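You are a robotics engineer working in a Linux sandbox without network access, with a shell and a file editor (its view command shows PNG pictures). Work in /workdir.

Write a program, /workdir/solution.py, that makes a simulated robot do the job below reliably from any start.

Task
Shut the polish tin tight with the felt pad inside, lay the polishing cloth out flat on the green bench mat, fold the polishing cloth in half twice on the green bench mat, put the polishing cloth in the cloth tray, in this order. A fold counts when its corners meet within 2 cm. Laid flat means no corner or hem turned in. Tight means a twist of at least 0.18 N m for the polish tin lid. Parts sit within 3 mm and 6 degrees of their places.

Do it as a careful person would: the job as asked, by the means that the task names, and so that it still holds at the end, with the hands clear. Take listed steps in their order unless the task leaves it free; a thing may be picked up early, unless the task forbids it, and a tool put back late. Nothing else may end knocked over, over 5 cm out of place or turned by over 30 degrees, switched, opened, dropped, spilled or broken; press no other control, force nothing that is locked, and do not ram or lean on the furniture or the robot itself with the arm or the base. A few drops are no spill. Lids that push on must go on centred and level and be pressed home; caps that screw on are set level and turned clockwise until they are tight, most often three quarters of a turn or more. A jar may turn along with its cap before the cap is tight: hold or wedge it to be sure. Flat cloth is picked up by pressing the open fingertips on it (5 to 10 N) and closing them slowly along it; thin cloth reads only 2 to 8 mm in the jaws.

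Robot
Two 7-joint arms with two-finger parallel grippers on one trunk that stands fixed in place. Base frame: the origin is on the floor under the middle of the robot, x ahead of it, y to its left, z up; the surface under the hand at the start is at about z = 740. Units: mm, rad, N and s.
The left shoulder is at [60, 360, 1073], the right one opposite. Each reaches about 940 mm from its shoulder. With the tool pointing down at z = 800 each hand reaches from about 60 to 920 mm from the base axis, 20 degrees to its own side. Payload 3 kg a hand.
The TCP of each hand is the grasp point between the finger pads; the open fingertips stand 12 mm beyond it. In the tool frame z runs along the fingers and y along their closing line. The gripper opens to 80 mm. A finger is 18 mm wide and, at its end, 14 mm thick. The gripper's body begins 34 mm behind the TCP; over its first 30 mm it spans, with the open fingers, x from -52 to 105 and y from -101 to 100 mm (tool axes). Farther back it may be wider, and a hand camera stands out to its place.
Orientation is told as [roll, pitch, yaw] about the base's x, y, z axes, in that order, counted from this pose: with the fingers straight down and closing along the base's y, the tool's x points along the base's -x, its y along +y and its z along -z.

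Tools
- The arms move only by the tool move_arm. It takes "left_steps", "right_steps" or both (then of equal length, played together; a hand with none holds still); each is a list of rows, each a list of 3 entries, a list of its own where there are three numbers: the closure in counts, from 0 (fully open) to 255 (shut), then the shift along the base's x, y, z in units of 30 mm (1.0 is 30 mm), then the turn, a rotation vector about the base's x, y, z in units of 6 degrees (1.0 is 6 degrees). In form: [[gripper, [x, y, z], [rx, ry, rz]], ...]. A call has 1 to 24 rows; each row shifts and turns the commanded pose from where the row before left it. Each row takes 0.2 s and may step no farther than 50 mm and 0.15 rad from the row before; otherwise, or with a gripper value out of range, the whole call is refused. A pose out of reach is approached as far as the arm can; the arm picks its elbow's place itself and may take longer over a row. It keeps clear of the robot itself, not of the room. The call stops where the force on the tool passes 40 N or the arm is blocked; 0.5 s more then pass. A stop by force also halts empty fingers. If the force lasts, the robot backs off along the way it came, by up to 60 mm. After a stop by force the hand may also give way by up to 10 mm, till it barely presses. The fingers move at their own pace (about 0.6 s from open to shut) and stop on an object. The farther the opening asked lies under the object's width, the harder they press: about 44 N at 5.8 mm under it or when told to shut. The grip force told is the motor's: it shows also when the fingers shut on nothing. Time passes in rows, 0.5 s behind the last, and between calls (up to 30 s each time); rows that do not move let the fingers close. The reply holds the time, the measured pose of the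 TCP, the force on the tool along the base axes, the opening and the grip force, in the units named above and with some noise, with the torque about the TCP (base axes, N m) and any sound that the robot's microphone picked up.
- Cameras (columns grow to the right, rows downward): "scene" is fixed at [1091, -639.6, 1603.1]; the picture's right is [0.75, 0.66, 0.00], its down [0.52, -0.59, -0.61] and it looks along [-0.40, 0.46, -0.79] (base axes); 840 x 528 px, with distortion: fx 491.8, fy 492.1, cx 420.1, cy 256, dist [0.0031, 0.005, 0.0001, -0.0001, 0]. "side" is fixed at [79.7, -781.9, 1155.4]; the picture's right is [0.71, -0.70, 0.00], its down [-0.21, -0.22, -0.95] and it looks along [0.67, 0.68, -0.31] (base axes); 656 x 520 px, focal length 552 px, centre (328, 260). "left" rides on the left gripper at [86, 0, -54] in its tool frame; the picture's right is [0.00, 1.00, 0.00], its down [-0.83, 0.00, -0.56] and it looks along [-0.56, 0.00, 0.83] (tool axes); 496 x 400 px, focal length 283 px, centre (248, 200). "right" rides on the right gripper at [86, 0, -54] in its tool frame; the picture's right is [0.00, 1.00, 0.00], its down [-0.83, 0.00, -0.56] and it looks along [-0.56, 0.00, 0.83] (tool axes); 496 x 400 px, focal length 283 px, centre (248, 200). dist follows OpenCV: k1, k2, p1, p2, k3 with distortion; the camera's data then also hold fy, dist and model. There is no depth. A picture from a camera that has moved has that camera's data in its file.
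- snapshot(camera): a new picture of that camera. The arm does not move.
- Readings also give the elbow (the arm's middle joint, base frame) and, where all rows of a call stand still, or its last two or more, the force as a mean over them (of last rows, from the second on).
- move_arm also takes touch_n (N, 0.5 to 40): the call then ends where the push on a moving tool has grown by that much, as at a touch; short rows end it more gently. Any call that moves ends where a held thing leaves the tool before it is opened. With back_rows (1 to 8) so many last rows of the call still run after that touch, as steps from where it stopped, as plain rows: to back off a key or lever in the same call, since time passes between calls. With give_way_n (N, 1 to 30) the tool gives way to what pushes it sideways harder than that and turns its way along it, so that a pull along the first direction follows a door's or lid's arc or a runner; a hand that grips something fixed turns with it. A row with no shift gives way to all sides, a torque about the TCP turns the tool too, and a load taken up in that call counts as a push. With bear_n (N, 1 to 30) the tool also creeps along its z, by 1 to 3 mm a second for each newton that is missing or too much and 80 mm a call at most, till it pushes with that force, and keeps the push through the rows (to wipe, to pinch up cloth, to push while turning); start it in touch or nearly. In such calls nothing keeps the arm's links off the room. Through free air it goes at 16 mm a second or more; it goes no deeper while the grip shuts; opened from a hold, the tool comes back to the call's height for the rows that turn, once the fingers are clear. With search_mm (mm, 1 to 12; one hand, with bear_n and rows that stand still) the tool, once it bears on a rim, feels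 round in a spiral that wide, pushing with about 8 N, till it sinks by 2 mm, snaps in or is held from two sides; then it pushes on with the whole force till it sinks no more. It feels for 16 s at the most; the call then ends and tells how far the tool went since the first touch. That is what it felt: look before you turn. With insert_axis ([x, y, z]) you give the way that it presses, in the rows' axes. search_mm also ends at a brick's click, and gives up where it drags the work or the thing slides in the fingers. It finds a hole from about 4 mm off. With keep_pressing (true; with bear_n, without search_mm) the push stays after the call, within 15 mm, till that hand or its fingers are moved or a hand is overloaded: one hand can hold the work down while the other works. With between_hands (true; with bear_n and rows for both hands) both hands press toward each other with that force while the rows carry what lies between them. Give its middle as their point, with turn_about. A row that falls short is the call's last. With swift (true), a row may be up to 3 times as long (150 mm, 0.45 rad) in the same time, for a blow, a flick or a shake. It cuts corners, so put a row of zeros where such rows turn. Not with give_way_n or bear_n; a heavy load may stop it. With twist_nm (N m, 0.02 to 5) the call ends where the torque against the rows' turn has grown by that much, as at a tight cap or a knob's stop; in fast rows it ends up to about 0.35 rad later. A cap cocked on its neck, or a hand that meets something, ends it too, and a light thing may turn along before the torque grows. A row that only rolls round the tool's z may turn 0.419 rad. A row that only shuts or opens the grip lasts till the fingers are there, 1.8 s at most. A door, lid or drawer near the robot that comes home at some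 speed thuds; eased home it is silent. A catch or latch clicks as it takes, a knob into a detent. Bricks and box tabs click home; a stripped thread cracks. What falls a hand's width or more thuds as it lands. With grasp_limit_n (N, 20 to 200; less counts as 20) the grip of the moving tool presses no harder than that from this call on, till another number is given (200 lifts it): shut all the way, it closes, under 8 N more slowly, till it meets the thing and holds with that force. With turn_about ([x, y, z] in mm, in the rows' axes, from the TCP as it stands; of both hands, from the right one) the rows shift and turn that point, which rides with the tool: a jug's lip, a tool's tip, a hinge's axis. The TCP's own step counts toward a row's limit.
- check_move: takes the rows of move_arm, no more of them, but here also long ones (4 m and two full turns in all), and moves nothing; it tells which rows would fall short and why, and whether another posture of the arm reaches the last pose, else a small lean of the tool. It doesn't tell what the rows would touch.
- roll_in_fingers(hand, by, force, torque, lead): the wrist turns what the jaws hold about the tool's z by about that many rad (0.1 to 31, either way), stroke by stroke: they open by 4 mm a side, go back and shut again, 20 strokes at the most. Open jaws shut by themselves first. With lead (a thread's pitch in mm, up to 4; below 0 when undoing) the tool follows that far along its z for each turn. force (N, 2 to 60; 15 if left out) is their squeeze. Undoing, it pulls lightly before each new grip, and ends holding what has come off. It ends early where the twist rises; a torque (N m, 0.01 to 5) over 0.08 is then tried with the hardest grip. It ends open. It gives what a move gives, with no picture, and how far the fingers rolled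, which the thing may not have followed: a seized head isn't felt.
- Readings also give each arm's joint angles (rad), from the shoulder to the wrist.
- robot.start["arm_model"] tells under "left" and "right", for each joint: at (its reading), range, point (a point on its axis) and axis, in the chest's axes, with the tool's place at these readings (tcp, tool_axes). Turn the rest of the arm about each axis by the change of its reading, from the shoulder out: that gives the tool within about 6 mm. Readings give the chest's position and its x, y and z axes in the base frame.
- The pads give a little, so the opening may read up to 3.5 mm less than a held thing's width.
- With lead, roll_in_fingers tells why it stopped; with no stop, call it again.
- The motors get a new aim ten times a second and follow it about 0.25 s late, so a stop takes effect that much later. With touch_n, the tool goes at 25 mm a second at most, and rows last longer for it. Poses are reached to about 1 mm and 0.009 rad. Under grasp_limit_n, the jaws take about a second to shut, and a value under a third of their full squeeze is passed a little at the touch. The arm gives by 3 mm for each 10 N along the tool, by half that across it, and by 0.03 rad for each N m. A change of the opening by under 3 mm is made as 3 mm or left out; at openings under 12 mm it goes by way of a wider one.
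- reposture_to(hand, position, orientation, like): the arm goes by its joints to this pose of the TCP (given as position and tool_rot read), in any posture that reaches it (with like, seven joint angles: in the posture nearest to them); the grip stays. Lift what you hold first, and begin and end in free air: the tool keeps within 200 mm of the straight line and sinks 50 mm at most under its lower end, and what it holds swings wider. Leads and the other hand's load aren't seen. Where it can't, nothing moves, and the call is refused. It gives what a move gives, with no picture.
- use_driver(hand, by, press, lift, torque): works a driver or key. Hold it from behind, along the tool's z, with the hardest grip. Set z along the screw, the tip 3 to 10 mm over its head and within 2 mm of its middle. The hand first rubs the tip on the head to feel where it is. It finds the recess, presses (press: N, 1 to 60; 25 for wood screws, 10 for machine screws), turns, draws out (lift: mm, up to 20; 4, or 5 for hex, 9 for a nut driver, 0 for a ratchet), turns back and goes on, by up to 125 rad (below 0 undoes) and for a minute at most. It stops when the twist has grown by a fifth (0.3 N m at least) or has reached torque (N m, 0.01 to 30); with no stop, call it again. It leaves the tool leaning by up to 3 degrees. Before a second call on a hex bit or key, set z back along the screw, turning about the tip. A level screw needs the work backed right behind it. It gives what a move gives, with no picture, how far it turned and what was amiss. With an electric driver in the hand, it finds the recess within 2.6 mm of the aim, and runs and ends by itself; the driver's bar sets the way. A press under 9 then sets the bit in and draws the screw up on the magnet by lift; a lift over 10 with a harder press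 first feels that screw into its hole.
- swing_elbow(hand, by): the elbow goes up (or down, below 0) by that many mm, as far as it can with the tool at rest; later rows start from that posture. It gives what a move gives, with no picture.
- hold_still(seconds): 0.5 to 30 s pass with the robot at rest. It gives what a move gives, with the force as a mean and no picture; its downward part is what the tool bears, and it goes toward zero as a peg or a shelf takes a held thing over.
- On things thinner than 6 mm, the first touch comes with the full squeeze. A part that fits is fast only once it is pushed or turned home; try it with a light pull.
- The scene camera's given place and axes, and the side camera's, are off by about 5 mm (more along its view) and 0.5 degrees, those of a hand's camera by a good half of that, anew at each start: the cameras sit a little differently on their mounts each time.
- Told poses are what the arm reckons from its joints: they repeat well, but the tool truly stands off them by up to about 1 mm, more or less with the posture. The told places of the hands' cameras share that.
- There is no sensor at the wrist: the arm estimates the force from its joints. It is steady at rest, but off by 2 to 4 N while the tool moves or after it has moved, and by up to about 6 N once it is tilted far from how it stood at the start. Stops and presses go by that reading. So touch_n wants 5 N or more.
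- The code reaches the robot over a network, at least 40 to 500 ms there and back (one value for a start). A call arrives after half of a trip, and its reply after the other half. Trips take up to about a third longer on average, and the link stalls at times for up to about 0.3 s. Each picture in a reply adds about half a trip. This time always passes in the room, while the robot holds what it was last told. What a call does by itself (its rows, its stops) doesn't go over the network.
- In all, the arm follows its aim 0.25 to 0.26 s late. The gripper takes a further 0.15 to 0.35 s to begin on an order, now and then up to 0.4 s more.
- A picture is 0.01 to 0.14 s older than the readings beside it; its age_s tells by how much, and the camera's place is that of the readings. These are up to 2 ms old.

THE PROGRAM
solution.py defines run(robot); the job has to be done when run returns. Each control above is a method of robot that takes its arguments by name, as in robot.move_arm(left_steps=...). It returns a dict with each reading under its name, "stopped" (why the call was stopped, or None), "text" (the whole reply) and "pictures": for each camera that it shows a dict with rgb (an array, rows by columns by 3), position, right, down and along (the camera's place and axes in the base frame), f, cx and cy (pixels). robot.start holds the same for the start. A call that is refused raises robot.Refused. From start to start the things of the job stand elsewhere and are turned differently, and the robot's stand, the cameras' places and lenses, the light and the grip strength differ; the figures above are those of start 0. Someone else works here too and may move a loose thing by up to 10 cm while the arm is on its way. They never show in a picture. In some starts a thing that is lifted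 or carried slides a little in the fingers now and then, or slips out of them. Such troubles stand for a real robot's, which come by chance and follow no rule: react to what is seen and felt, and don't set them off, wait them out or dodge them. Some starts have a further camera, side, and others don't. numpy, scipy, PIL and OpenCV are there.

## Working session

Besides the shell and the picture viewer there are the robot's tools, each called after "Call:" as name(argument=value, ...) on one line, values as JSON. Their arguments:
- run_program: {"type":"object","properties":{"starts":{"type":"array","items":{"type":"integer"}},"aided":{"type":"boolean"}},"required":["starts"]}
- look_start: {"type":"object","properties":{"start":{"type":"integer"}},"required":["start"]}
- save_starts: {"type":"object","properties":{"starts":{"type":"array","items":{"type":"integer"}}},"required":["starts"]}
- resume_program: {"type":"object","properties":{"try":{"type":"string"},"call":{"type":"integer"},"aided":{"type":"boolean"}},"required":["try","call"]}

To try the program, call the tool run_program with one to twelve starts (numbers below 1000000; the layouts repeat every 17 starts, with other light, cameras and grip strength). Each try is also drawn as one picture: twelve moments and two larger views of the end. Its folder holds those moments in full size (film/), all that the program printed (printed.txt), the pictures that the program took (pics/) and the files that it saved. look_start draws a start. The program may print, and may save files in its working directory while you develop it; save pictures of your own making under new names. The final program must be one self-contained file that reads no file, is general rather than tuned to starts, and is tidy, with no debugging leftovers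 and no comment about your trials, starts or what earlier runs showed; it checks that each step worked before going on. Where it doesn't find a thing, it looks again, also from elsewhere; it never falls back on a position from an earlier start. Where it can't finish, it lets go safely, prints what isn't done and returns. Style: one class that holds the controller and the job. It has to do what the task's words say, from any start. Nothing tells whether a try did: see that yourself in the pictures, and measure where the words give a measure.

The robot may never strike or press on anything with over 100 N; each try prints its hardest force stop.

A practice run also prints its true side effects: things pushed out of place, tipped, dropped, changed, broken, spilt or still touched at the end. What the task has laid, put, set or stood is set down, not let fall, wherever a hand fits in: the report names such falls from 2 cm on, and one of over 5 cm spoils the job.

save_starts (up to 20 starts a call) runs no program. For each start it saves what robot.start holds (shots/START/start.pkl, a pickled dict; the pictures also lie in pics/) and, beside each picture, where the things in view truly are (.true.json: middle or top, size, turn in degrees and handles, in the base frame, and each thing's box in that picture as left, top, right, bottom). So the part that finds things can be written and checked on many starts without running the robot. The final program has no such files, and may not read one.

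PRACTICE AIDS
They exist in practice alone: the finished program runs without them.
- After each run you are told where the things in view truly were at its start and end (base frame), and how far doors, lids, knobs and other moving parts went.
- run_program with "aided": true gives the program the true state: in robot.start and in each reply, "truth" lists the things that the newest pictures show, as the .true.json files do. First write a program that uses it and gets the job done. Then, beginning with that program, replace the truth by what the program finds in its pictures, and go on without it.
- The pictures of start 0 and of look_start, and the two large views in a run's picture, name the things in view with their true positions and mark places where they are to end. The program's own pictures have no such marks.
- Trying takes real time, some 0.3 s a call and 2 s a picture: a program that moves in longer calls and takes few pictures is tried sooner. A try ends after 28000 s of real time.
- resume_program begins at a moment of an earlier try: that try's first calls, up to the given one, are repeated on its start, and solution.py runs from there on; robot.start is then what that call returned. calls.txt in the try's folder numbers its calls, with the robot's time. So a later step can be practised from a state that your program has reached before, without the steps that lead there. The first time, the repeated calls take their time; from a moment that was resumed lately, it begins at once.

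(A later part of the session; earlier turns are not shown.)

View /workdir/v/m.png

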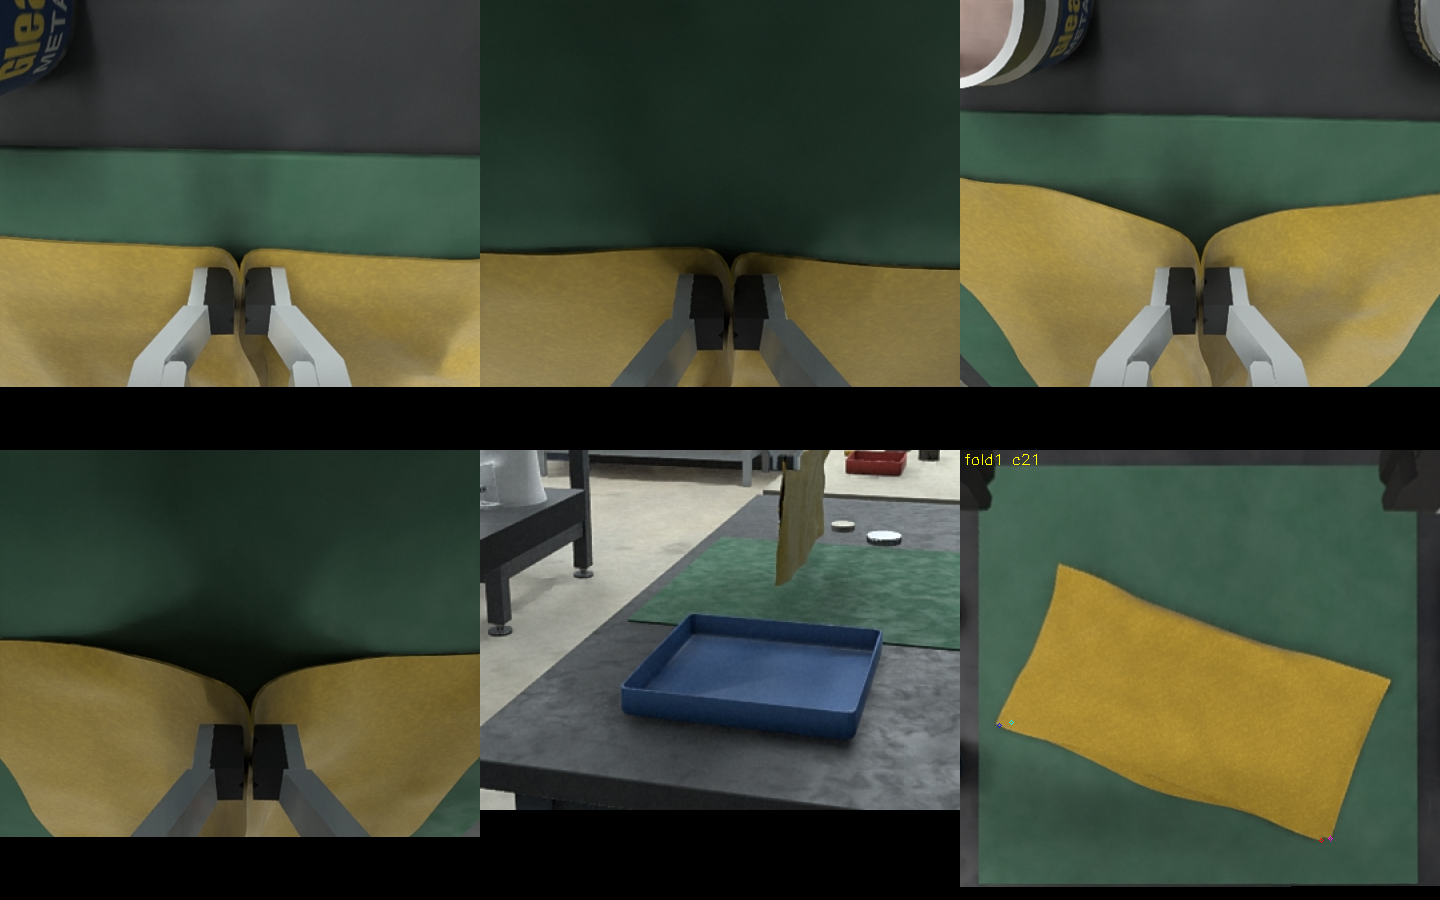

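```bash
cd /workdir; ls; ls src dev runs | head -200; cat src/a_head.py src/b_motion.py
```

```text
dev
pics
runs
shots
solution.py
src
start0
v
dev:
base.py
cal.py
col.py
disc.py
dm.py
e1.py
e10.py
e11.py
e12.py
e13.py
e14.py
e15.py
e16.py
e17.py
e18.py
e19.py
e2.py
e20.py
e21.py
e22.py
e23.py
e24.py
e25.py
e26.py
e27.py
e28.py
e29.py
e3.py
e30.py
e31.py
e32.py
e33.py
e34.py
e35.py
e36.py
e37.py
e38.py
e39.py
e4.py
e40.py
e41.py
e42.py
e43.py
e44.py
e45.py
e46.py
e47.py
e48.py
e49.py
e5.py
e50.py
e6.py
e7.py
e8.py
e9.py
h.py
last.sh
m2.sh
mix.py
mk.sh
mont.py
off.py
show.py
tops.sh
vis.py

runs:
002_start0
003_start0
004_start0
005_start0
006_start0
007_start0
008_start0
009_start0
010_start0
011_start0
012_start0
013_start0
014_start0
015_start0
016_start0
017_start0
018_start0
019_start0
020_start0
021_start0
022_start0
023_start0
024_start0
025_start0
026_start0
027_start0
028_start0
029_start0
030_start0
031_start0
032_start0
033_start0
034_start0
035_start0
036_start0
037_start0
038_start0
039_start0
040_start0
041_start0
042_start0
043_start0
044_start0
045_start0
046_start0
047_start0
048_start0
049_start0
050_start0
051_start0
052_start0
053_start0
053_start1
053_start10
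053_start11
053_start2
053_start3
053_start4
053_start5
053_start6
053_start7
053_start8
053_start9
054_start0
054_start1
054_start2
054_start3
054_start4
054_start5
055_start0
055_start1
055_start2
056_start0
056_start1
056_start2
057_start2
058_start2
058_start3
058_start4
058_start5
058_start6
058_start7
059_start3
060_start3
061_start3

src:
a_head.py
b_motion.py
c_camera.py
e_spread.py
f_fold.py
"""Shut the polish tin over its pad, then spread, fold twice and put away the polishing cloth.

Lengths are in mm and angles in degrees, in the base frame, unless a name says otherwise.
"""
import itertools

import cv2
import numpy as np
from scipy.ndimage import map_coordinates, minimum_filter1d
from scipy.optimize import least_squares
from scipy.spatial.transform import Rotation

HANDS = ("left", "right")
SHOULDER = {"left": np.array([60.0, 360.0, 1073.0]), "right": np.array([60.0, -360.0, 1073.0])}
TOOL_DOWN = np.diag([-1.0, 1.0, -1.0])
CAMERA_PLACE = np.array([86.0, 0.0, -54.0])
CAMERA_AXES = np.array([[0.0, 1.0, 0.0], [-0.8264, 0.0, -0.563], [-0.563, 0.0, 0.8264]])
OPEN = 80.0
FINGERTIP = 12.0
FINGER_HALF_WIDTH = 9.0
DRAG_REACH = 866.0
STILL = [0.0, 0.0, 0.0]

TABLE_Z = 740.0
MAT_Z = 744.0
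CLOTH_Z = 745.5
CLOTH_SIDE = 338.0
DIAGONALS = np.array([[-1.0, 1.0], [-1.0, -1.0], [1.0, -1.0], [1.0, 1.0]])
MARGIN = 10.0
TENSION = 1.0
SKEW = 18.0
LAY_PATH = ((220.0, 935.0), (210.0, 915.0), (160.0, 888.0), (105.0, 848.0), (60.0, 808.0), (30.0, 778.0), (18.0, 768.0))


class Unfinished(Exception):
    """A step of the job could not be done."""


def heading(angle):
    """The level unit vector at that angle from the base's x."""
    return np.array([np.cos(np.radians(angle)), np.sin(np.radians(angle))])


def bearing(vector):
    return np.degrees(np.arctan2(vector[1], vector[0]))


def unit(vector):
    return vector / max(np.linalg.norm(vector), 1e-9)


def at(xy, z):
    return np.array([xy[0], xy[1], z], float)


def tool_axes(yaw=0.0, lean=0.0, toward=None):
    """Fingers down and turned by yaw, then leant toward a heading (by default away from the camera)."""
    way = heading(yaw if toward is None else toward)
    tilt = Rotation.from_rotvec(np.radians(lean) * np.array([way[1], -way[0], 0.0]))
    return (tilt * Rotation.from_euler("z", yaw, degrees=True)).as_matrix() @ TOOL_DOWN


def closure(opening):
    return float(np.clip(255.0 * (1.0 - opening / OPEN), 0.0, 255.0))


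class PolishJob:
    """The controller and the job."""

    def __init__(self, robot):
        self.robot = robot
        self.reading = robot.start
        self.opening = {hand: min(self.width(hand), OPEN) for hand in HANDS}
        self.mount = {hand: np.zeros(6) for hand in HANDS}
        self.white = {hand: np.ones(3) for hand in HANDS}
        self.mat = None

    # ------------------------------------------------------------------ arms

    def position(self, hand):
        return np.array(self.reading[hand + "_position"], float)

    def axes(self, hand):
        return Rotation.from_euler("xyz", self.reading[hand + "_tool_rot"]).as_matrix() @ TOOL_DOWN

    def width(self, hand):
        return self.reading[hand + "_grip_width"]

    def play(self, rows, **options):
        """Play rows of (opening, shift, rotation vector in rad) for each hand; tell whether all were played."""
        for first in range(0, len(next(iter(rows.values()))), 24):
            steps = {}
            for hand, own in rows.items():
                own = own[first:first + 24]
                self.opening[hand] = own[-1][0]
                steps[hand + "_steps"] = [
                    [closure(opening), (np.array(shift) / 30.0).tolist(), (np.degrees(turn) / 6.0).tolist()]
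                    for opening, shift, turn in own]
            self.reading = self.robot.move_arm(**steps, **options)
            if self.reading["stopped"] or "out of reach" in self.reading["text"]:
                return False
        return True

    def move(self, paths, step=48.0, settle=0, **options):
        """Go straight through each hand's list of (position, axes, opening); None keeps a value."""
        now = {hand: (self.position(hand), self.axes(hand), self.opening[hand]) for hand in paths}
        rows = {hand: [] for hand in paths}
        for goals in zip(*paths.values()):
            legs = {}
            for hand, goal in zip(paths, goals):
                goal = tuple(old if new is None else new for old, new in zip(now[hand], goal))
                turn = Rotation.from_matrix(goal[1] @ now[hand][1].T).as_rotvec()
                legs[hand] = (goal[2], goal[0] - now[hand][0], turn)
                now[hand] = goal
            count = max(int(max(np.linalg.norm(shift) / step, np.linalg.norm(turn) / 0.14)) + 1
                        for _, shift, turn in legs.values())
            for hand, (opening, shift, turn) in legs.items():
                rows[hand] += [(opening, shift / count, turn / count)] * count
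        for hand in rows:
            rows[hand] += [(now[hand][2], STILL, STILL)] * settle
        return self.play(rows, **options)

    def rise(self, hands, height, **options):
        return self.move({hand: [(self.position(hand) + [0, 0, height], None, None)] for hand in hands}, **options)

    @staticmethod
    def within_reach(hand, position, axes):
        """Whether the wrist, 207 mm behind the TCP and 88 mm off its axis, lies within the arm's length."""
        wrist = position - 207.0 * axes[:, 2] - SHOULDER[hand]
        along = wrist @ axes[:, 2]
        return np.hypot(along, np.linalg.norm(wrist - along * axes[:, 2]) - 88.0) <= 702.0

    def lean_to_reach(self, hand, position, yaw=None, most=45):
        """The least lean away from the shoulder that reaches a place, and the tool's axes with it."""
        outward = bearing(position - SHOULDER[hand])
        for lean in range(most + 1):
            axes = tool_axes(outward if yaw is None else yaw, lean, outward)
            if self.within_reach(hand, position, axes):
                break
        return lean, axes
```

```bash
cd /workdir; cat src/c_camera.py src/e_spread.py src/f_fold.py
```

```text
    # --------------------------------------------------------------- cameras

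    def calibrate(self, hand, picture):
        """Find a hand camera's mount error and colour cast from the fingers' dark pads and grey metal."""
        share = np.linspace(0.15, 0.85, 12)[:, None]
        half = self.width(hand) / 2
        edges = []
        for side in (-1, 1):
            outer, inner = side * (half + 8.6), side * (half + 7.3)
            for start, end in (([9, outer, 11.5], [9, outer, -7]), ([9, inner, -7], [-9, inner, -7])):
                edges.append(np.array(start) * (1 - share) + np.array(end) * share)
        points = np.vstack(edges) - CAMERA_PLACE
        sides = np.sign(points[:, 1])
        centre = np.array([picture["cx"], picture["cy"]]) - 0.5

        def pixels(shift, turn=STILL):
            seen = (points - shift) @ Rotation.from_rotvec(turn).as_matrix() @ CAMERA_AXES.T
            return centre + picture["f"] * seen[..., :2] / seen[..., 2:]

        def slope(image, spots):
            return map_coordinates(cv2.Sobel(image, cv2.CV_32F, 1, 0), [spots[..., 1], spots[..., 0]], order=1)

        grey = cv2.GaussianBlur(picture["rgb"].astype(np.float32).mean(2), (0, 0), 0.8)
        shifts = np.array(list(itertools.product(np.arange(-12.0, 12.1, 0.8), repeat=3)))
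        contrast = slope(cv2.GaussianBlur(np.log(grey + 10), (0, 0), 1.5), pixels(shifts[:, None])) * sides
        shift = shifts[np.sqrt(contrast.clip(0)).mean(1).argmax()]
        found = pixels(shift)
        across = np.arange(-4.0, 4.1, 0.25)
        profile = slope(grey, found[:, None] + np.outer(across, [1, 0])) * sides[:, None]
        weight = (profile - 0.5 * profile.max(1, keepdims=True)).clip(1e-9)
        found[:, 0] += weight @ across / weight.sum(1)

        def misfit(error):
            model = pixels(error[:3], error[3:]).reshape(4, -1, 2)
            normals = np.array([unit(edge[-1] - edge[0])[::-1] * [1, -1] for edge in model])
            distances = ((found.reshape(model.shape) - model) * normals[:, None]).sum(2)
            return np.r_[distances.ravel(), error[:3] / 3.0, error[3:] / 0.005]

        fit = least_squares(misfit, np.r_[shift, STILL], loss="soft_l1", x_scale=[1, 1, 1, 0.01, 0.01, 0.01])
        if np.median(np.abs(fit.fun[:-6])) > 0.5:
            return False
        columns, rows = np.round(found + np.outer(sides, [6, 0])).astype(int).T
        metal = picture["rgb"][rows, columns].mean(0)
        self.mount[hand], self.white[hand] = fit.x, metal / metal.mean()
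        return True

    def look(self, hand):
        """A new picture of a hand's camera, with the camera's place and axes corrected."""
        picture = self.robot.snapshot(camera=hand)["pictures"][hand]
        tool = np.array([picture["right"], picture["down"], picture["along"]]).T @ CAMERA_AXES
        error = self.mount[hand]
        return {"rgb": (picture["rgb"] / self.white[hand]).astype(np.float32),
                "place": np.array(picture["position"]) + tool @ error[:3],
                "axes": CAMERA_AXES @ Rotation.from_rotvec(error[3:]).as_matrix().T @ tool.T,
                "centre": np.array([picture["cx"], picture["cy"]]) - 0.5,
                "focal": picture["f"]}

    @staticmethod
    def colours(view, spots, z):
        """The colours seen at a 2-d array of level spots at a height; NaN where the picture doesn't reach."""
        seen = (np.dstack([spots, np.full(spots.shape[:2], z)]) - view["place"]) @ view["axes"].T
        pixels = (view["centre"] + view["focal"] * seen[..., :2] / seen[..., 2:].clip(1.0)).astype(np.float32)
        return cv2.remap(view["rgb"], pixels[..., 0], pixels[..., 1], cv2.INTER_LINEAR,
                         borderValue=(np.nan,) * 3)

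    def plan_view(self, view, low, high, z):
        """The picture as seen from above at 1 mm a pixel: columns are x and rows are y, from the low corner on."""
        spots = np.dstack(np.meshgrid(np.arange(low[0], high[0]), np.arange(low[1], high[1])))
        return self.colours(view, spots, z)

    @staticmethod
    def painted(rgb, colour):
        red, green, blue = np.moveaxis(np.nan_to_num(rgb), -1, 0)
        if colour == "yellow":
            return (red > 1.02 * green) & (blue < 0.85 * green)
        if colour == "green":
            return (green > 1.15 * red + 2) & (green > 1.05 * blue)
        return (blue > 1.6 * red + 8) & (blue > 1.15 * green)

    @staticmethod
    def outline(mask, low):
        """The outline of the largest patch of a plan view's mask, or None."""
        mask = cv2.medianBlur(mask.astype(np.uint8), 3)
        contours = cv2.findContours(mask, cv2.RETR_EXTERNAL, cv2.CHAIN_APPROX_NONE)[0]
        largest = max(contours, key=cv2.contourArea, default=None)
        if largest is None or cv2.contourArea(largest) < 2500:
            return None
        return (largest[:, 0] + low).astype(np.float32)

    # ------------------------------------------------------- laying the cloth flat

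    def parked(self, hand):
        return at((640.0, 0.85 * SHOULDER[hand][1]), 940.0), tool_axes(), None

    def view_from_above(self, spot):
        """Look down on a spot of the bench with the right hand's camera, the left hand out of the way."""
        self.move({"left": [self.parked("left")],
                   "right": [(at(spot - [75, 0], 1040.0), tool_axes(0, -10), OPEN)]})
        return self.look("right")

    def patch(self, views, colour, z):
        """The outline of what has that colour in all the views."""
        low, high = np.array([480.0, -620.0]), np.array([1060.0, 330.0])
        masks = [self.painted(self.plan_view(view, low, high, z), colour) for view in views]
        return self.outline(np.all(masks, axis=0), low)

    @staticmethod
    def stroke(hand, outline, spot, shift, depth):
        """A drag by a shift, begun as near to a spot as the depth inside the outline and the hand's reach allow."""
        low = outline.min(0) - 2
        mask = np.zeros((np.ptp(outline, axis=0) + 5).astype(int)[::-1], np.uint8)
        cv2.fillPoly(mask, [np.round(outline - low).astype(np.int32)], 1)
        depths = cv2.distanceTransform(mask, cv2.DIST_L2, cv2.DIST_MASK_PRECISE)
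        starts = np.argwhere(depths >= min(depth, depths.max()))[:, ::-1] + low
        stretch = np.linalg.norm([starts - SHOULDER[hand][:2], starts + shift - SHOULDER[hand][:2]], axis=2).max(0)
        start = starts[(np.linalg.norm(starts - spot, axis=1) + 10.0 * (stretch - DRAG_REACH).clip(0)).argmin()]
        return start, start + shift

    def drag(self, strokes, force=7.0):
        """Press shut fingertips on the cloth and slide it; strokes maps a hand to (from, to)."""
        paths = {hand: [self.parked(hand)] * 3 for hand in HANDS}
        for hand, (start, end) in strokes.items():
            far = max(start, end, key=lambda spot: np.linalg.norm(spot - SHOULDER[hand][:2]))
            lean, axes = self.lean_to_reach(hand, at(far, 765.0), most=26)
            sine, cosine = np.sin(np.radians(lean)), np.cos(np.radians(lean))
            edge = FINGERTIP * sine - FINGER_HALF_WIDTH * cosine * (lean > 3)
            spot = start - edge * unit(far - SHOULDER[hand][:2])
            height = CLOTH_Z + 8.0 + FINGERTIP * cosine + FINGER_HALF_WIDTH * sine
            slant = unit(end - start) * 30.0 * (np.linalg.norm(end - start) > 60.0)
            paths[hand] = [(at(spot + slant, 820.0), axes, 0.0), (at(spot + slant, height + 25.0), axes, 0.0),
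                           (at(spot, height), axes, 0.0)]
        if not self.move(paths):
            self.rise(strokes, 40.0)
            return
        count = min(int(max(np.linalg.norm(end - start) for start, end in strokes.values()) / 8.0) + 1, 18)
        self.play({hand: [(0.0, STILL, STILL)] * 6 + [(0.0, at((end - start) / count, 0), STILL)] * count
                   for hand, (start, end) in strokes.items()}, bear_n=force, insert_axis=[0, 0, -1])
        self.rise(strokes, 40.0)

    @staticmethod
    def corner(outline, place, bluntest=112.0):
        """The sharp tip of an outline that is nearest to a place and on that side of the cloth, or None."""
        back, ahead = np.roll(outline, 9, axis=0) - outline, np.roll(outline, -9, axis=0) - outline
        winding = np.sign(cv2.contourArea(outline, True))
        angles = np.degrees(np.arctan2(winding * (ahead[:, 0] * back[:, 1] - ahead[:, 1] * back[:, 0]),
                                       (ahead * back).sum(1))) % 360.0
        spokes = outline - outline.mean(0)
        facing = spokes @ unit(place - outline.mean(0)) > 0.75 * np.linalg.norm(spokes, axis=1)
        tips = np.flatnonzero(facing & (angles < bluntest) & (angles <= minimum_filter1d(angles, 19, mode="wrap")))
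        if not len(tips):
            return None
        best = tips[np.linalg.norm(outline[tips] - place, axis=1).argmin()]
        return (outline[best] - unit(back[best] + ahead[best])).astype(float)

    @staticmethod
    def hem_dent(outline, first, second, outward):
        """The point where the hem between two corner places stays farthest short of them, and by how much."""
        share = (outline - first) @ (second - first) / np.sum((second - first) ** 2)
        short = (first - outline) @ outward
        hem = np.flatnonzero((np.abs(share - 0.5) < 0.38) & (short < CLOTH_SIDE / 3))
        if not len(hem):
            return (first + second) / 2, 0.0
        hem = hem[short[hem] > short[hem].max() - 1.5]
        deepest = hem[np.abs(share[hem] - np.median(share[hem])).argmin()]
        return outline[deepest].astype(float), short[deepest]

    def spreading_strokes(self, outline, places):
        """The drags that bring the cloth nearer to lying flat with its corners at the places; none if it does."""
        cover = cv2.contourArea(outline) / CLOTH_SIDE ** 2
        if cover < 0.45:
            strokes = {}
            for hand, side, edge in (("left", 1, self.mat[1]), ("right", -1, self.mat[0])):
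                tip = outline[(side * outline[:, 1]).argmax()]
                strokes[hand] = self.stroke(hand, outline, tip, np.array([0.0, edge[1] - side * 11.0 - tip[1]]), 10.0)
            return strokes
        faults, tucked = [], []
        for place, diagonal in zip(places, DIAGONALS):
            outermost = outline[(outline @ diagonal).argmax()]
            corner = self.corner(outline, place, 112.0 if cover > 0.78 else 130.0)
            if cover > 0.78 and (corner is None or (outermost - corner) @ unit(diagonal) > 15.0):
                tucked.append((place, unit(diagonal), (place - outermost) @ unit(diagonal)))
                continue
            corner = outermost if corner is None else corner
            faults.append((np.linalg.norm(place - corner), corner, place - corner))
        if tucked and all(size < 25.0 for size, _, _ in faults):
            place, outward, flap = tucked[0]
            start = place - outward * (2.0 * flap + 35.0)
            return {"left" if outward[1] > 0 else "right": (start, start - outward * (2.0 * flap + 25.0))}
        if max(size for size, _, _ in faults) < 25.0:
            for index in (0, 1, 3):
                outward = (DIAGONALS[index] + DIAGONALS[(index + 1) % 4]) / 2
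                spot, short = self.hem_dent(outline, places[index], places[(index + 1) % 4], outward)
                faults.append((short, spot, outward * short))
        strokes = {}
        for size, spot, miss in sorted(faults, key=lambda fault: -fault[0]):
            hand = "left" if spot[1] + miss[1] > places[:, 1].mean() else "right"
            clear = hand not in strokes and all(np.linalg.norm(spot - start) > 300.0 for start, _ in strokes.values())
            if clear and size > (4.5 if strokes else 7.0):
                strokes[hand] = self.stroke(hand, outline, spot, miss, 6.0 if size > 60.0 else 14.0)
        return strokes

    def lay_flat(self):
        middle = self.mat.mean(0)
        half = CLOTH_SIDE / 2
        centre = np.array([self.mat[0, 0] + half + 18.0,
                           np.clip(0.0, self.mat[0, 1] + half + 32.0, self.mat[1, 1] - half - 32.0)])
        places = centre + DIAGONALS * half
        for _ in range(16):
            views = [self.view_from_above(middle)]
            outline = self.patch(views, "yellow", CLOTH_Z)
            if 0.45 < cv2.contourArea(outline) / CLOTH_SIDE ** 2 < 0.75:
                self.move({"right": [(at(middle - [0, 150], 980.0), tool_axes(60), OPEN)]}, settle=1)
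                views.append(self.look("right"))
                outline = self.patch(views, "yellow", CLOTH_Z)
            strokes = self.spreading_strokes(outline, places)
            if not strokes:
                return
            self.drag(strokes)

    # --------------------------------------------------------------- folding

    def pair(self, middle, z, angle, half, left_lean=0.0):
        """Poses of both hands at the ends of a line, fingers closing across it and cameras outside."""
        poses = {}
        for hand, yaw in (("left", angle - 180.0), ("right", angle)):
            position = at(middle - half * heading(yaw), z)
            leant = hand == "left" and left_lean
            poses[hand] = (position, tool_axes(yaw, left_lean) if leant else self.lean_to_reach(hand, position, yaw)[1], None)
        return poses

    def carry(self, pairs, **options):
        return self.move({hand: [poses[hand] for poses in pairs] for hand in HANDS}, **options)

    def ends_seen(self, hand, ends):
        """The cloth's outline in a hand's camera, and its tips nearest to where two corners are expected."""
        outline = self.patch([self.look(hand)], "yellow", CLOTH_Z)
        tips = [self.corner(outline, end, 125.0) for end in ends]
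        return outline, np.array([end if tip is None or np.linalg.norm(tip - end) > 15.0 else tip
                                  for end, tip in zip(ends, tips)])

    @staticmethod
    def edge_on(outline, spot, way):
        """Where a line through a spot crosses the outline, nearest to that spot."""
        aside = np.abs((outline - spot) @ [-way[1], way[0]])
        along = (outline - spot) @ way
        return spot + way * np.median(along[(aside < 30.0) & (np.abs(along) < 40.0)])

    def pinch(self, grips, opening):
        """Press the open fingertips on the cloth and close them along it; grips maps a hand to (spot, axes)."""
        self.move({hand: [(at(spot, 790.0), axes, opening)] for hand, (spot, axes) in grips.items()})
        self.move({hand: [(at(spot, 765.0), axes, opening)] for hand, (spot, axes) in grips.items()})
        rows = [(opening, STILL, STILL)] * 6 + [(0.0, STILL, STILL)]
        return self.play({hand: rows for hand in grips}, bear_n=8.0, insert_axis=[0, 0, -1], grasp_limit_n=200)

    def lay_over(self, crease, angle, way, half, left_lean=0.0):
        """Draw the hanging cloth over the mat, so that its layers trail out taut, and let go at the crease."""
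        poses = [self.pair(crease - way * back, z, angle, half, left_lean) for back, z in LAY_PATH]
        if not (self.carry(poses[:1], step=25.0, settle=3) and self.carry(poses[1:], step=18.0)):
            return False
        self.move({hand: [(None, None, 22.0)] for hand in HANDS}, settle=1)
        self.rise(HANDS, 60.0)
        return True

    def fold_across(self, corners):
        hems = {"left": corners[[0, 3]], "right": corners[[1, 2]]}
        middle, line = corners.mean(0), hems["left"].mean(0) - hems["right"].mean(0)
        hover = self.pair(middle, 905.0, bearing(line), CLOTH_SIDE / 2 - 10.0)
        self.move({hand: [(*hover[hand][:2], OPEN)] for hand in HANDS}, settle=2)
        spots = {}
        for hand, inward in (("left", -unit(line)), ("right", unit(line))):
            outline, ends = self.ends_seen(hand, hems[hand])
            spots[hand] = self.edge_on(outline, ends.mean(0) + unit(ends[0] - ends[1]) * MARGIN / 2, inward) + 16.0 * inward
        middle, line = (spots["left"] + spots["right"]) / 2, spots["left"] - spots["right"]
        angle, half = bearing(line), np.linalg.norm(line) / 2
        self.pinch({"left": (spots["left"], tool_axes(angle - 180.0)), "right": (spots["right"], tool_axes(angle))}, 54.0)
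        self.carry([self.pair(middle, z, angle, half + TENSION) for z in (850.0, 945.0)], step=25.0)
        way = heading(-SKEW)
        crease = np.array([self.mat[0, 0] + 175.0, self.mat[:, 1].mean()]) + way * CLOTH_SIDE / 4
        self.lay_over(crease, 90.0 - SKEW, way, half + TENSION)
        return crease
```

```bash
cd /workdir/dev; cat m2.sh h.py; cat e50.py; cat e31.py e32.py
```

```text
#!/bin/bash
# m2.sh exp.py [start whose calibration a resumed run uses]
cd /workdir/dev
cat /workdir/src/[a-y]_*.py h.py > /workdir/solution.py
python - "$2" >> /workdir/solution.py <<'P'
import sys,glob
from off import *
s=sys.argv[1] or '0'
f=glob.glob(f'/workdir/shots/{s}/start.pkl')
if f:
    j=job(f'/workdir/shots/{s}'); print('CAL =',{h:(j.mount[h].tolist(),j.white[h].tolist()) for h in HANDS})
P
cat $1 >> /workdir/solution.py


import pickle, time
np.set_printoptions(precision=1, suppress=True, linewidth=200)
class Spy:
    def __init__(s, robot):
        s._r = robot; s.start = robot.start; s.Refused = robot.Refused; s.n = 0; s.truth = {}; s.take(robot.start); s.t = 0; s.loud = False
    def take(s, rep):
        T = rep.get('truth')
        if T:
            T = T['things'] if isinstance(T, dict) else T
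            for x in T: s.truth[x['name']] = x
    def __getattr__(s, name):
        f = getattr(s._r, name)
        def call(**kw):
            rep = f(**kw); s.n += 1; s.take(rep); s.t = rep.get('time', s.t)
            extra = [l for l in rep['text'].split('\n') if not l.startswith(('left_','right_','time','chest','left joints','right joints','stopped in'))]
            if name == 'move_arm' and (rep['stopped'] or 'out of reach' in rep['text'] or s.loud):
                print(f"  [{s.n}] stop={str(rep['stopped'])[:60]}", *[(h[0], rep[h+'_position'], rep[h+'_force'], rep[h+'_grip_width']) for h in HANDS if h+'_steps' in kw], ' | '.join(extra)[:200].replace('out of reach, approached as far as the arm can','OOR'))
            return rep
        return call
def cloth(j, tag=''):
    c = j.robot.truth.get('polishing cloth')
    if not c: return
    P = np.array(c['own_corners'])
    print(f"  [{j.robot.n} t={j.robot.t}] {tag} TRUE", ' '.join(f"({p[0]:.0f},{p[1]:.0f},{p[2]-744:.0f})" for p in P), 'open', c['lies_open'], 'top', c['top_z'])
    return P
def keep(name, obj): pickle.dump(obj, open(name + '.pkl', 'wb'))
def begin(robot, cls=None):
    j = (cls or PolishJob)(Spy(robot))
    if robot.start.get('time', 0) < 0.5 and 'pictures' in robot.start and all(h in robot.start['pictures'] for h in HANDS):
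        for h in HANDS: j.calibrate(h, robot.start['pictures'][h])
    else:
        for h in HANDS:
            if j.reading[h + '_finger_force'] > 5: j.opening[h] = 0.0
        for h, (m, w) in CAL.items(): j.mount[h], j.white[h] = np.array(m), np.array(w)
    return j
_log = open('log.txt', 'w'); say = print
def print(*a, **k): say(*a, file=_log, flush=True)
def top(j, v, z=CLOTH_Z, low=(540,-290), high=(990,190)):
    im = np.nan_to_num(j.plan_view(v, np.array(low,float), np.array(high,float), z)).clip(0,255).astype(np.uint8)[...,::-1].copy()
    return im, np.array(low)
def px(p, low): return tuple(np.round(np.array(p[:2])-low).astype(int).tolist())
def dump(j, im, name):
    im = im.transpose(1,0,2)[::-1,::-1].copy(); cv2.putText(im, f'{name} c{j.robot.n}', (4,14), 0, 0.5, (0,255,255), 1)
    cv2.imwrite(f'd{j.robot.n:03d}_{name}.png', im)
class Dev(PolishJob):
    def look(s, h):
        s.v = super().look(h); return s.v
    def view_from_above(s, spot):
        s.va = super().view_from_above(spot); return s.va
    def spreading_strokes(s, o, places):
        st = super().spreading_strokes(o, places); P = cloth(s, 'spread'); c = np.array([q if (q := s.corner(o, p, 130)) is not None else [0,0] for p in places])
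        print('     cover %.3f' % (cv2.contourArea(o)/CLOTH_SIDE**2), 'seen-true', (c-P[:,:2]).ravel() if P is not None else c.ravel(), {h[0]: np.r_[a,b-a] for h,(a,b) in st.items()})
        im, low = top(s, s.va)
        for p in c: cv2.circle(im, px(p,low), 3, (255,0,0), 1)
        for p in places: cv2.circle(im, px(p,low), 2, (255,255,255), -1)
        for a,b in st.values(): cv2.arrowedLine(im, px(a,low), px(b,low), (0,0,255), 2)
        dump(s, im, 'spread'); return st
    def pinch(s, grips, opening):
        ok = super().pinch(grips, opening); print('  pinch', {h: (g[0], s.position(h), s.width(h)) for h, g in grips.items()}); return ok
    def ends_seen(s, hand, ends):
        o, e = super().ends_seen(hand, ends); print('  ends', hand, ends.ravel(), e.ravel()); return o, e
def gaps(P, d):
    n = np.array([-d[1], d[0]]); f = lambda a, b: np.array([(P[a,:2]-P[b,:2])@d, (P[a,:2]-P[b,:2])@n])
    print('     top-bottom (inward, leftward): left', f(0,3), 'right', f(1,2), 'max all %.0f' % max(np.linalg.norm(a-b) for a in P for b in P))
def survey(j, name, d=None):
    v = j.view_from_above(np.array([765,-50.])); P = cloth(j, name); im, low = top(j, v)
    if P is not None:
        for p, c in zip(P, ((255,0,0),(0,0,255),(255,0,255),(255,255,0))): cv2.circle(im, px(p,low), 2, c, 1)
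        if d is not None: gaps(P, d)
    dump(j, im, name); return v
def shot(j, cam, name):
    p = j.robot.snapshot(camera=cam)['pictures'][cam]; im = p['rgb'][...,::-1]
    if cam == 'side': im = im[200:470,130:490]
    if cam == 'scene': im = im[110:420,300:660]
    cv2.imwrite(f'd{j.robot.n:03d}_{name}.png', cv2.resize(im, None, fx=480/im.shape[1], fy=480/im.shape[1], interpolation=cv2.INTER_AREA))
MARGIN=0.0
class D2(Dev):
    def pinch(s, grips, opening):
        s.move({hand: [(at(spot, 790.0), axes, opening)] for hand, (spot, axes) in grips.items()})
        s.move({hand: [(at(spot, 765.0), axes, opening)] for hand, (spot, axes) in grips.items()})
        print({h:g[0] for h,g in grips.items()})
        rows = [(opening, STILL, STILL)] * 6 + [(0.0, STILL, STILL)]
        s.play({hand: rows for hand in grips}, bear_n=8.0, insert_axis=[0, 0, -1], grasp_limit_n=200)
        print([(s.position(h),s.reading[h+'_tool_rot'],s.reading[h+'_moment'],s.width(h)) for h in HANDS])
        shot(s,'left','p'); shot(s,'right','p'); cloth(s,'pinched')
        s.rise(HANDS,40); shot(s,'left','p'); shot(s,'right','p'); cloth(s,'40')
    def lay_over(s,*a,**k):
        shot(s,'side','up'); cloth(s,'up'); return super().lay_over(*a,**k)
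def run(robot):
    j = begin(robot, D2); j.mat=np.array([[555,-270],[977,172.]])
    o=j.patch([j.view_from_above(np.array([765,-50.]))],'yellow',CLOTH_Z); cloth(j)
    c=np.array([j.corner(o,o.mean(0)+d*170) for d in DIAGONALS])
    F=j.fold_across(c); d=heading(-SKEW); survey(j,'fold1',d)
def run(robot):
    b = B(robot); b.quiet=True
    phi=18; d=u2(-phi); n=u2(90-phi)
    L,R=b.pos('left'),b.pos('right')
    half=np.linalg.norm((R-L)[:2])/2+1; c0=(L+R)/2*[1,1,0]
    def both(p,z,phi):
        d=u2(-phi); p=np.array([p[0],p[1],z])
        return {'left':(p-d*half,ori(-phi,22,-phi),None),'right':(p+d*half,ori(180-phi),None)}
    u=n; F=c0-u*135+d*0
    path(b,[both(F+u*245,935,phi)],step=20,wait=3)
    show(b,'side')
    path(b,[both(F+u*215,912,phi), both(F+u*165,880,phi), both(F+u*115,840,phi)], step=15)
    show(b,'side')
    path(b,[both(F+u*70,795,phi), both(F+u*45,778,phi), both(F+u*18,772,phi)], step=15)
    show(b,'side')
    b.go(left=(None,None,cnt(20)), right=(None,None,cnt(20)), wait=1)
    b.go(left=(b.pos('left')+[0,0,70],None,None), right=(b.pos('right')+[0,0,70],None,None))
    overview(b)
def run(robot):
    b = B(robot); b.quiet=True
    phi=18; d=u2(-phi); n=u2(90-phi)
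    o=np.array([684,-187.])-n[:2]*6
    T={'right':(o,n[:2],-phi,5)}
    b.go(right=([690,-170,850],ori(-phi),cnt(40)))
    b.snap('right')
    rep=rake(b,T,40,8,rows=4)
    print(rep['right_position'],rep['right_grip_width'],rep['right_finger_force'])
    b.snap('right')
    p=b.pos('right')
    b.go(right=[(p+[0,-5,30],ori(-phi),255),([710,-200,825],ori(-phi),255)],step=15)
    b.snap('right'); show(b,'side')
    b.go(right=[([750,-280,835],ori(-5),255),([765,-350,830],ori(),255)],step=15)
    show(b,'side')
    b.go(right=[([765,-430,795],ori(),255),([765,-472,768],ori(),255)],step=15)
    show(b,'side'); b.snap('right')
    unrake(b,{'right':(o,np.array([0,1.]),0,0)},30,z=766)
    b.go(right=([690,-415,1000],ori(0,-10),None))
    show(b,'scene'); b.snap('side')
```

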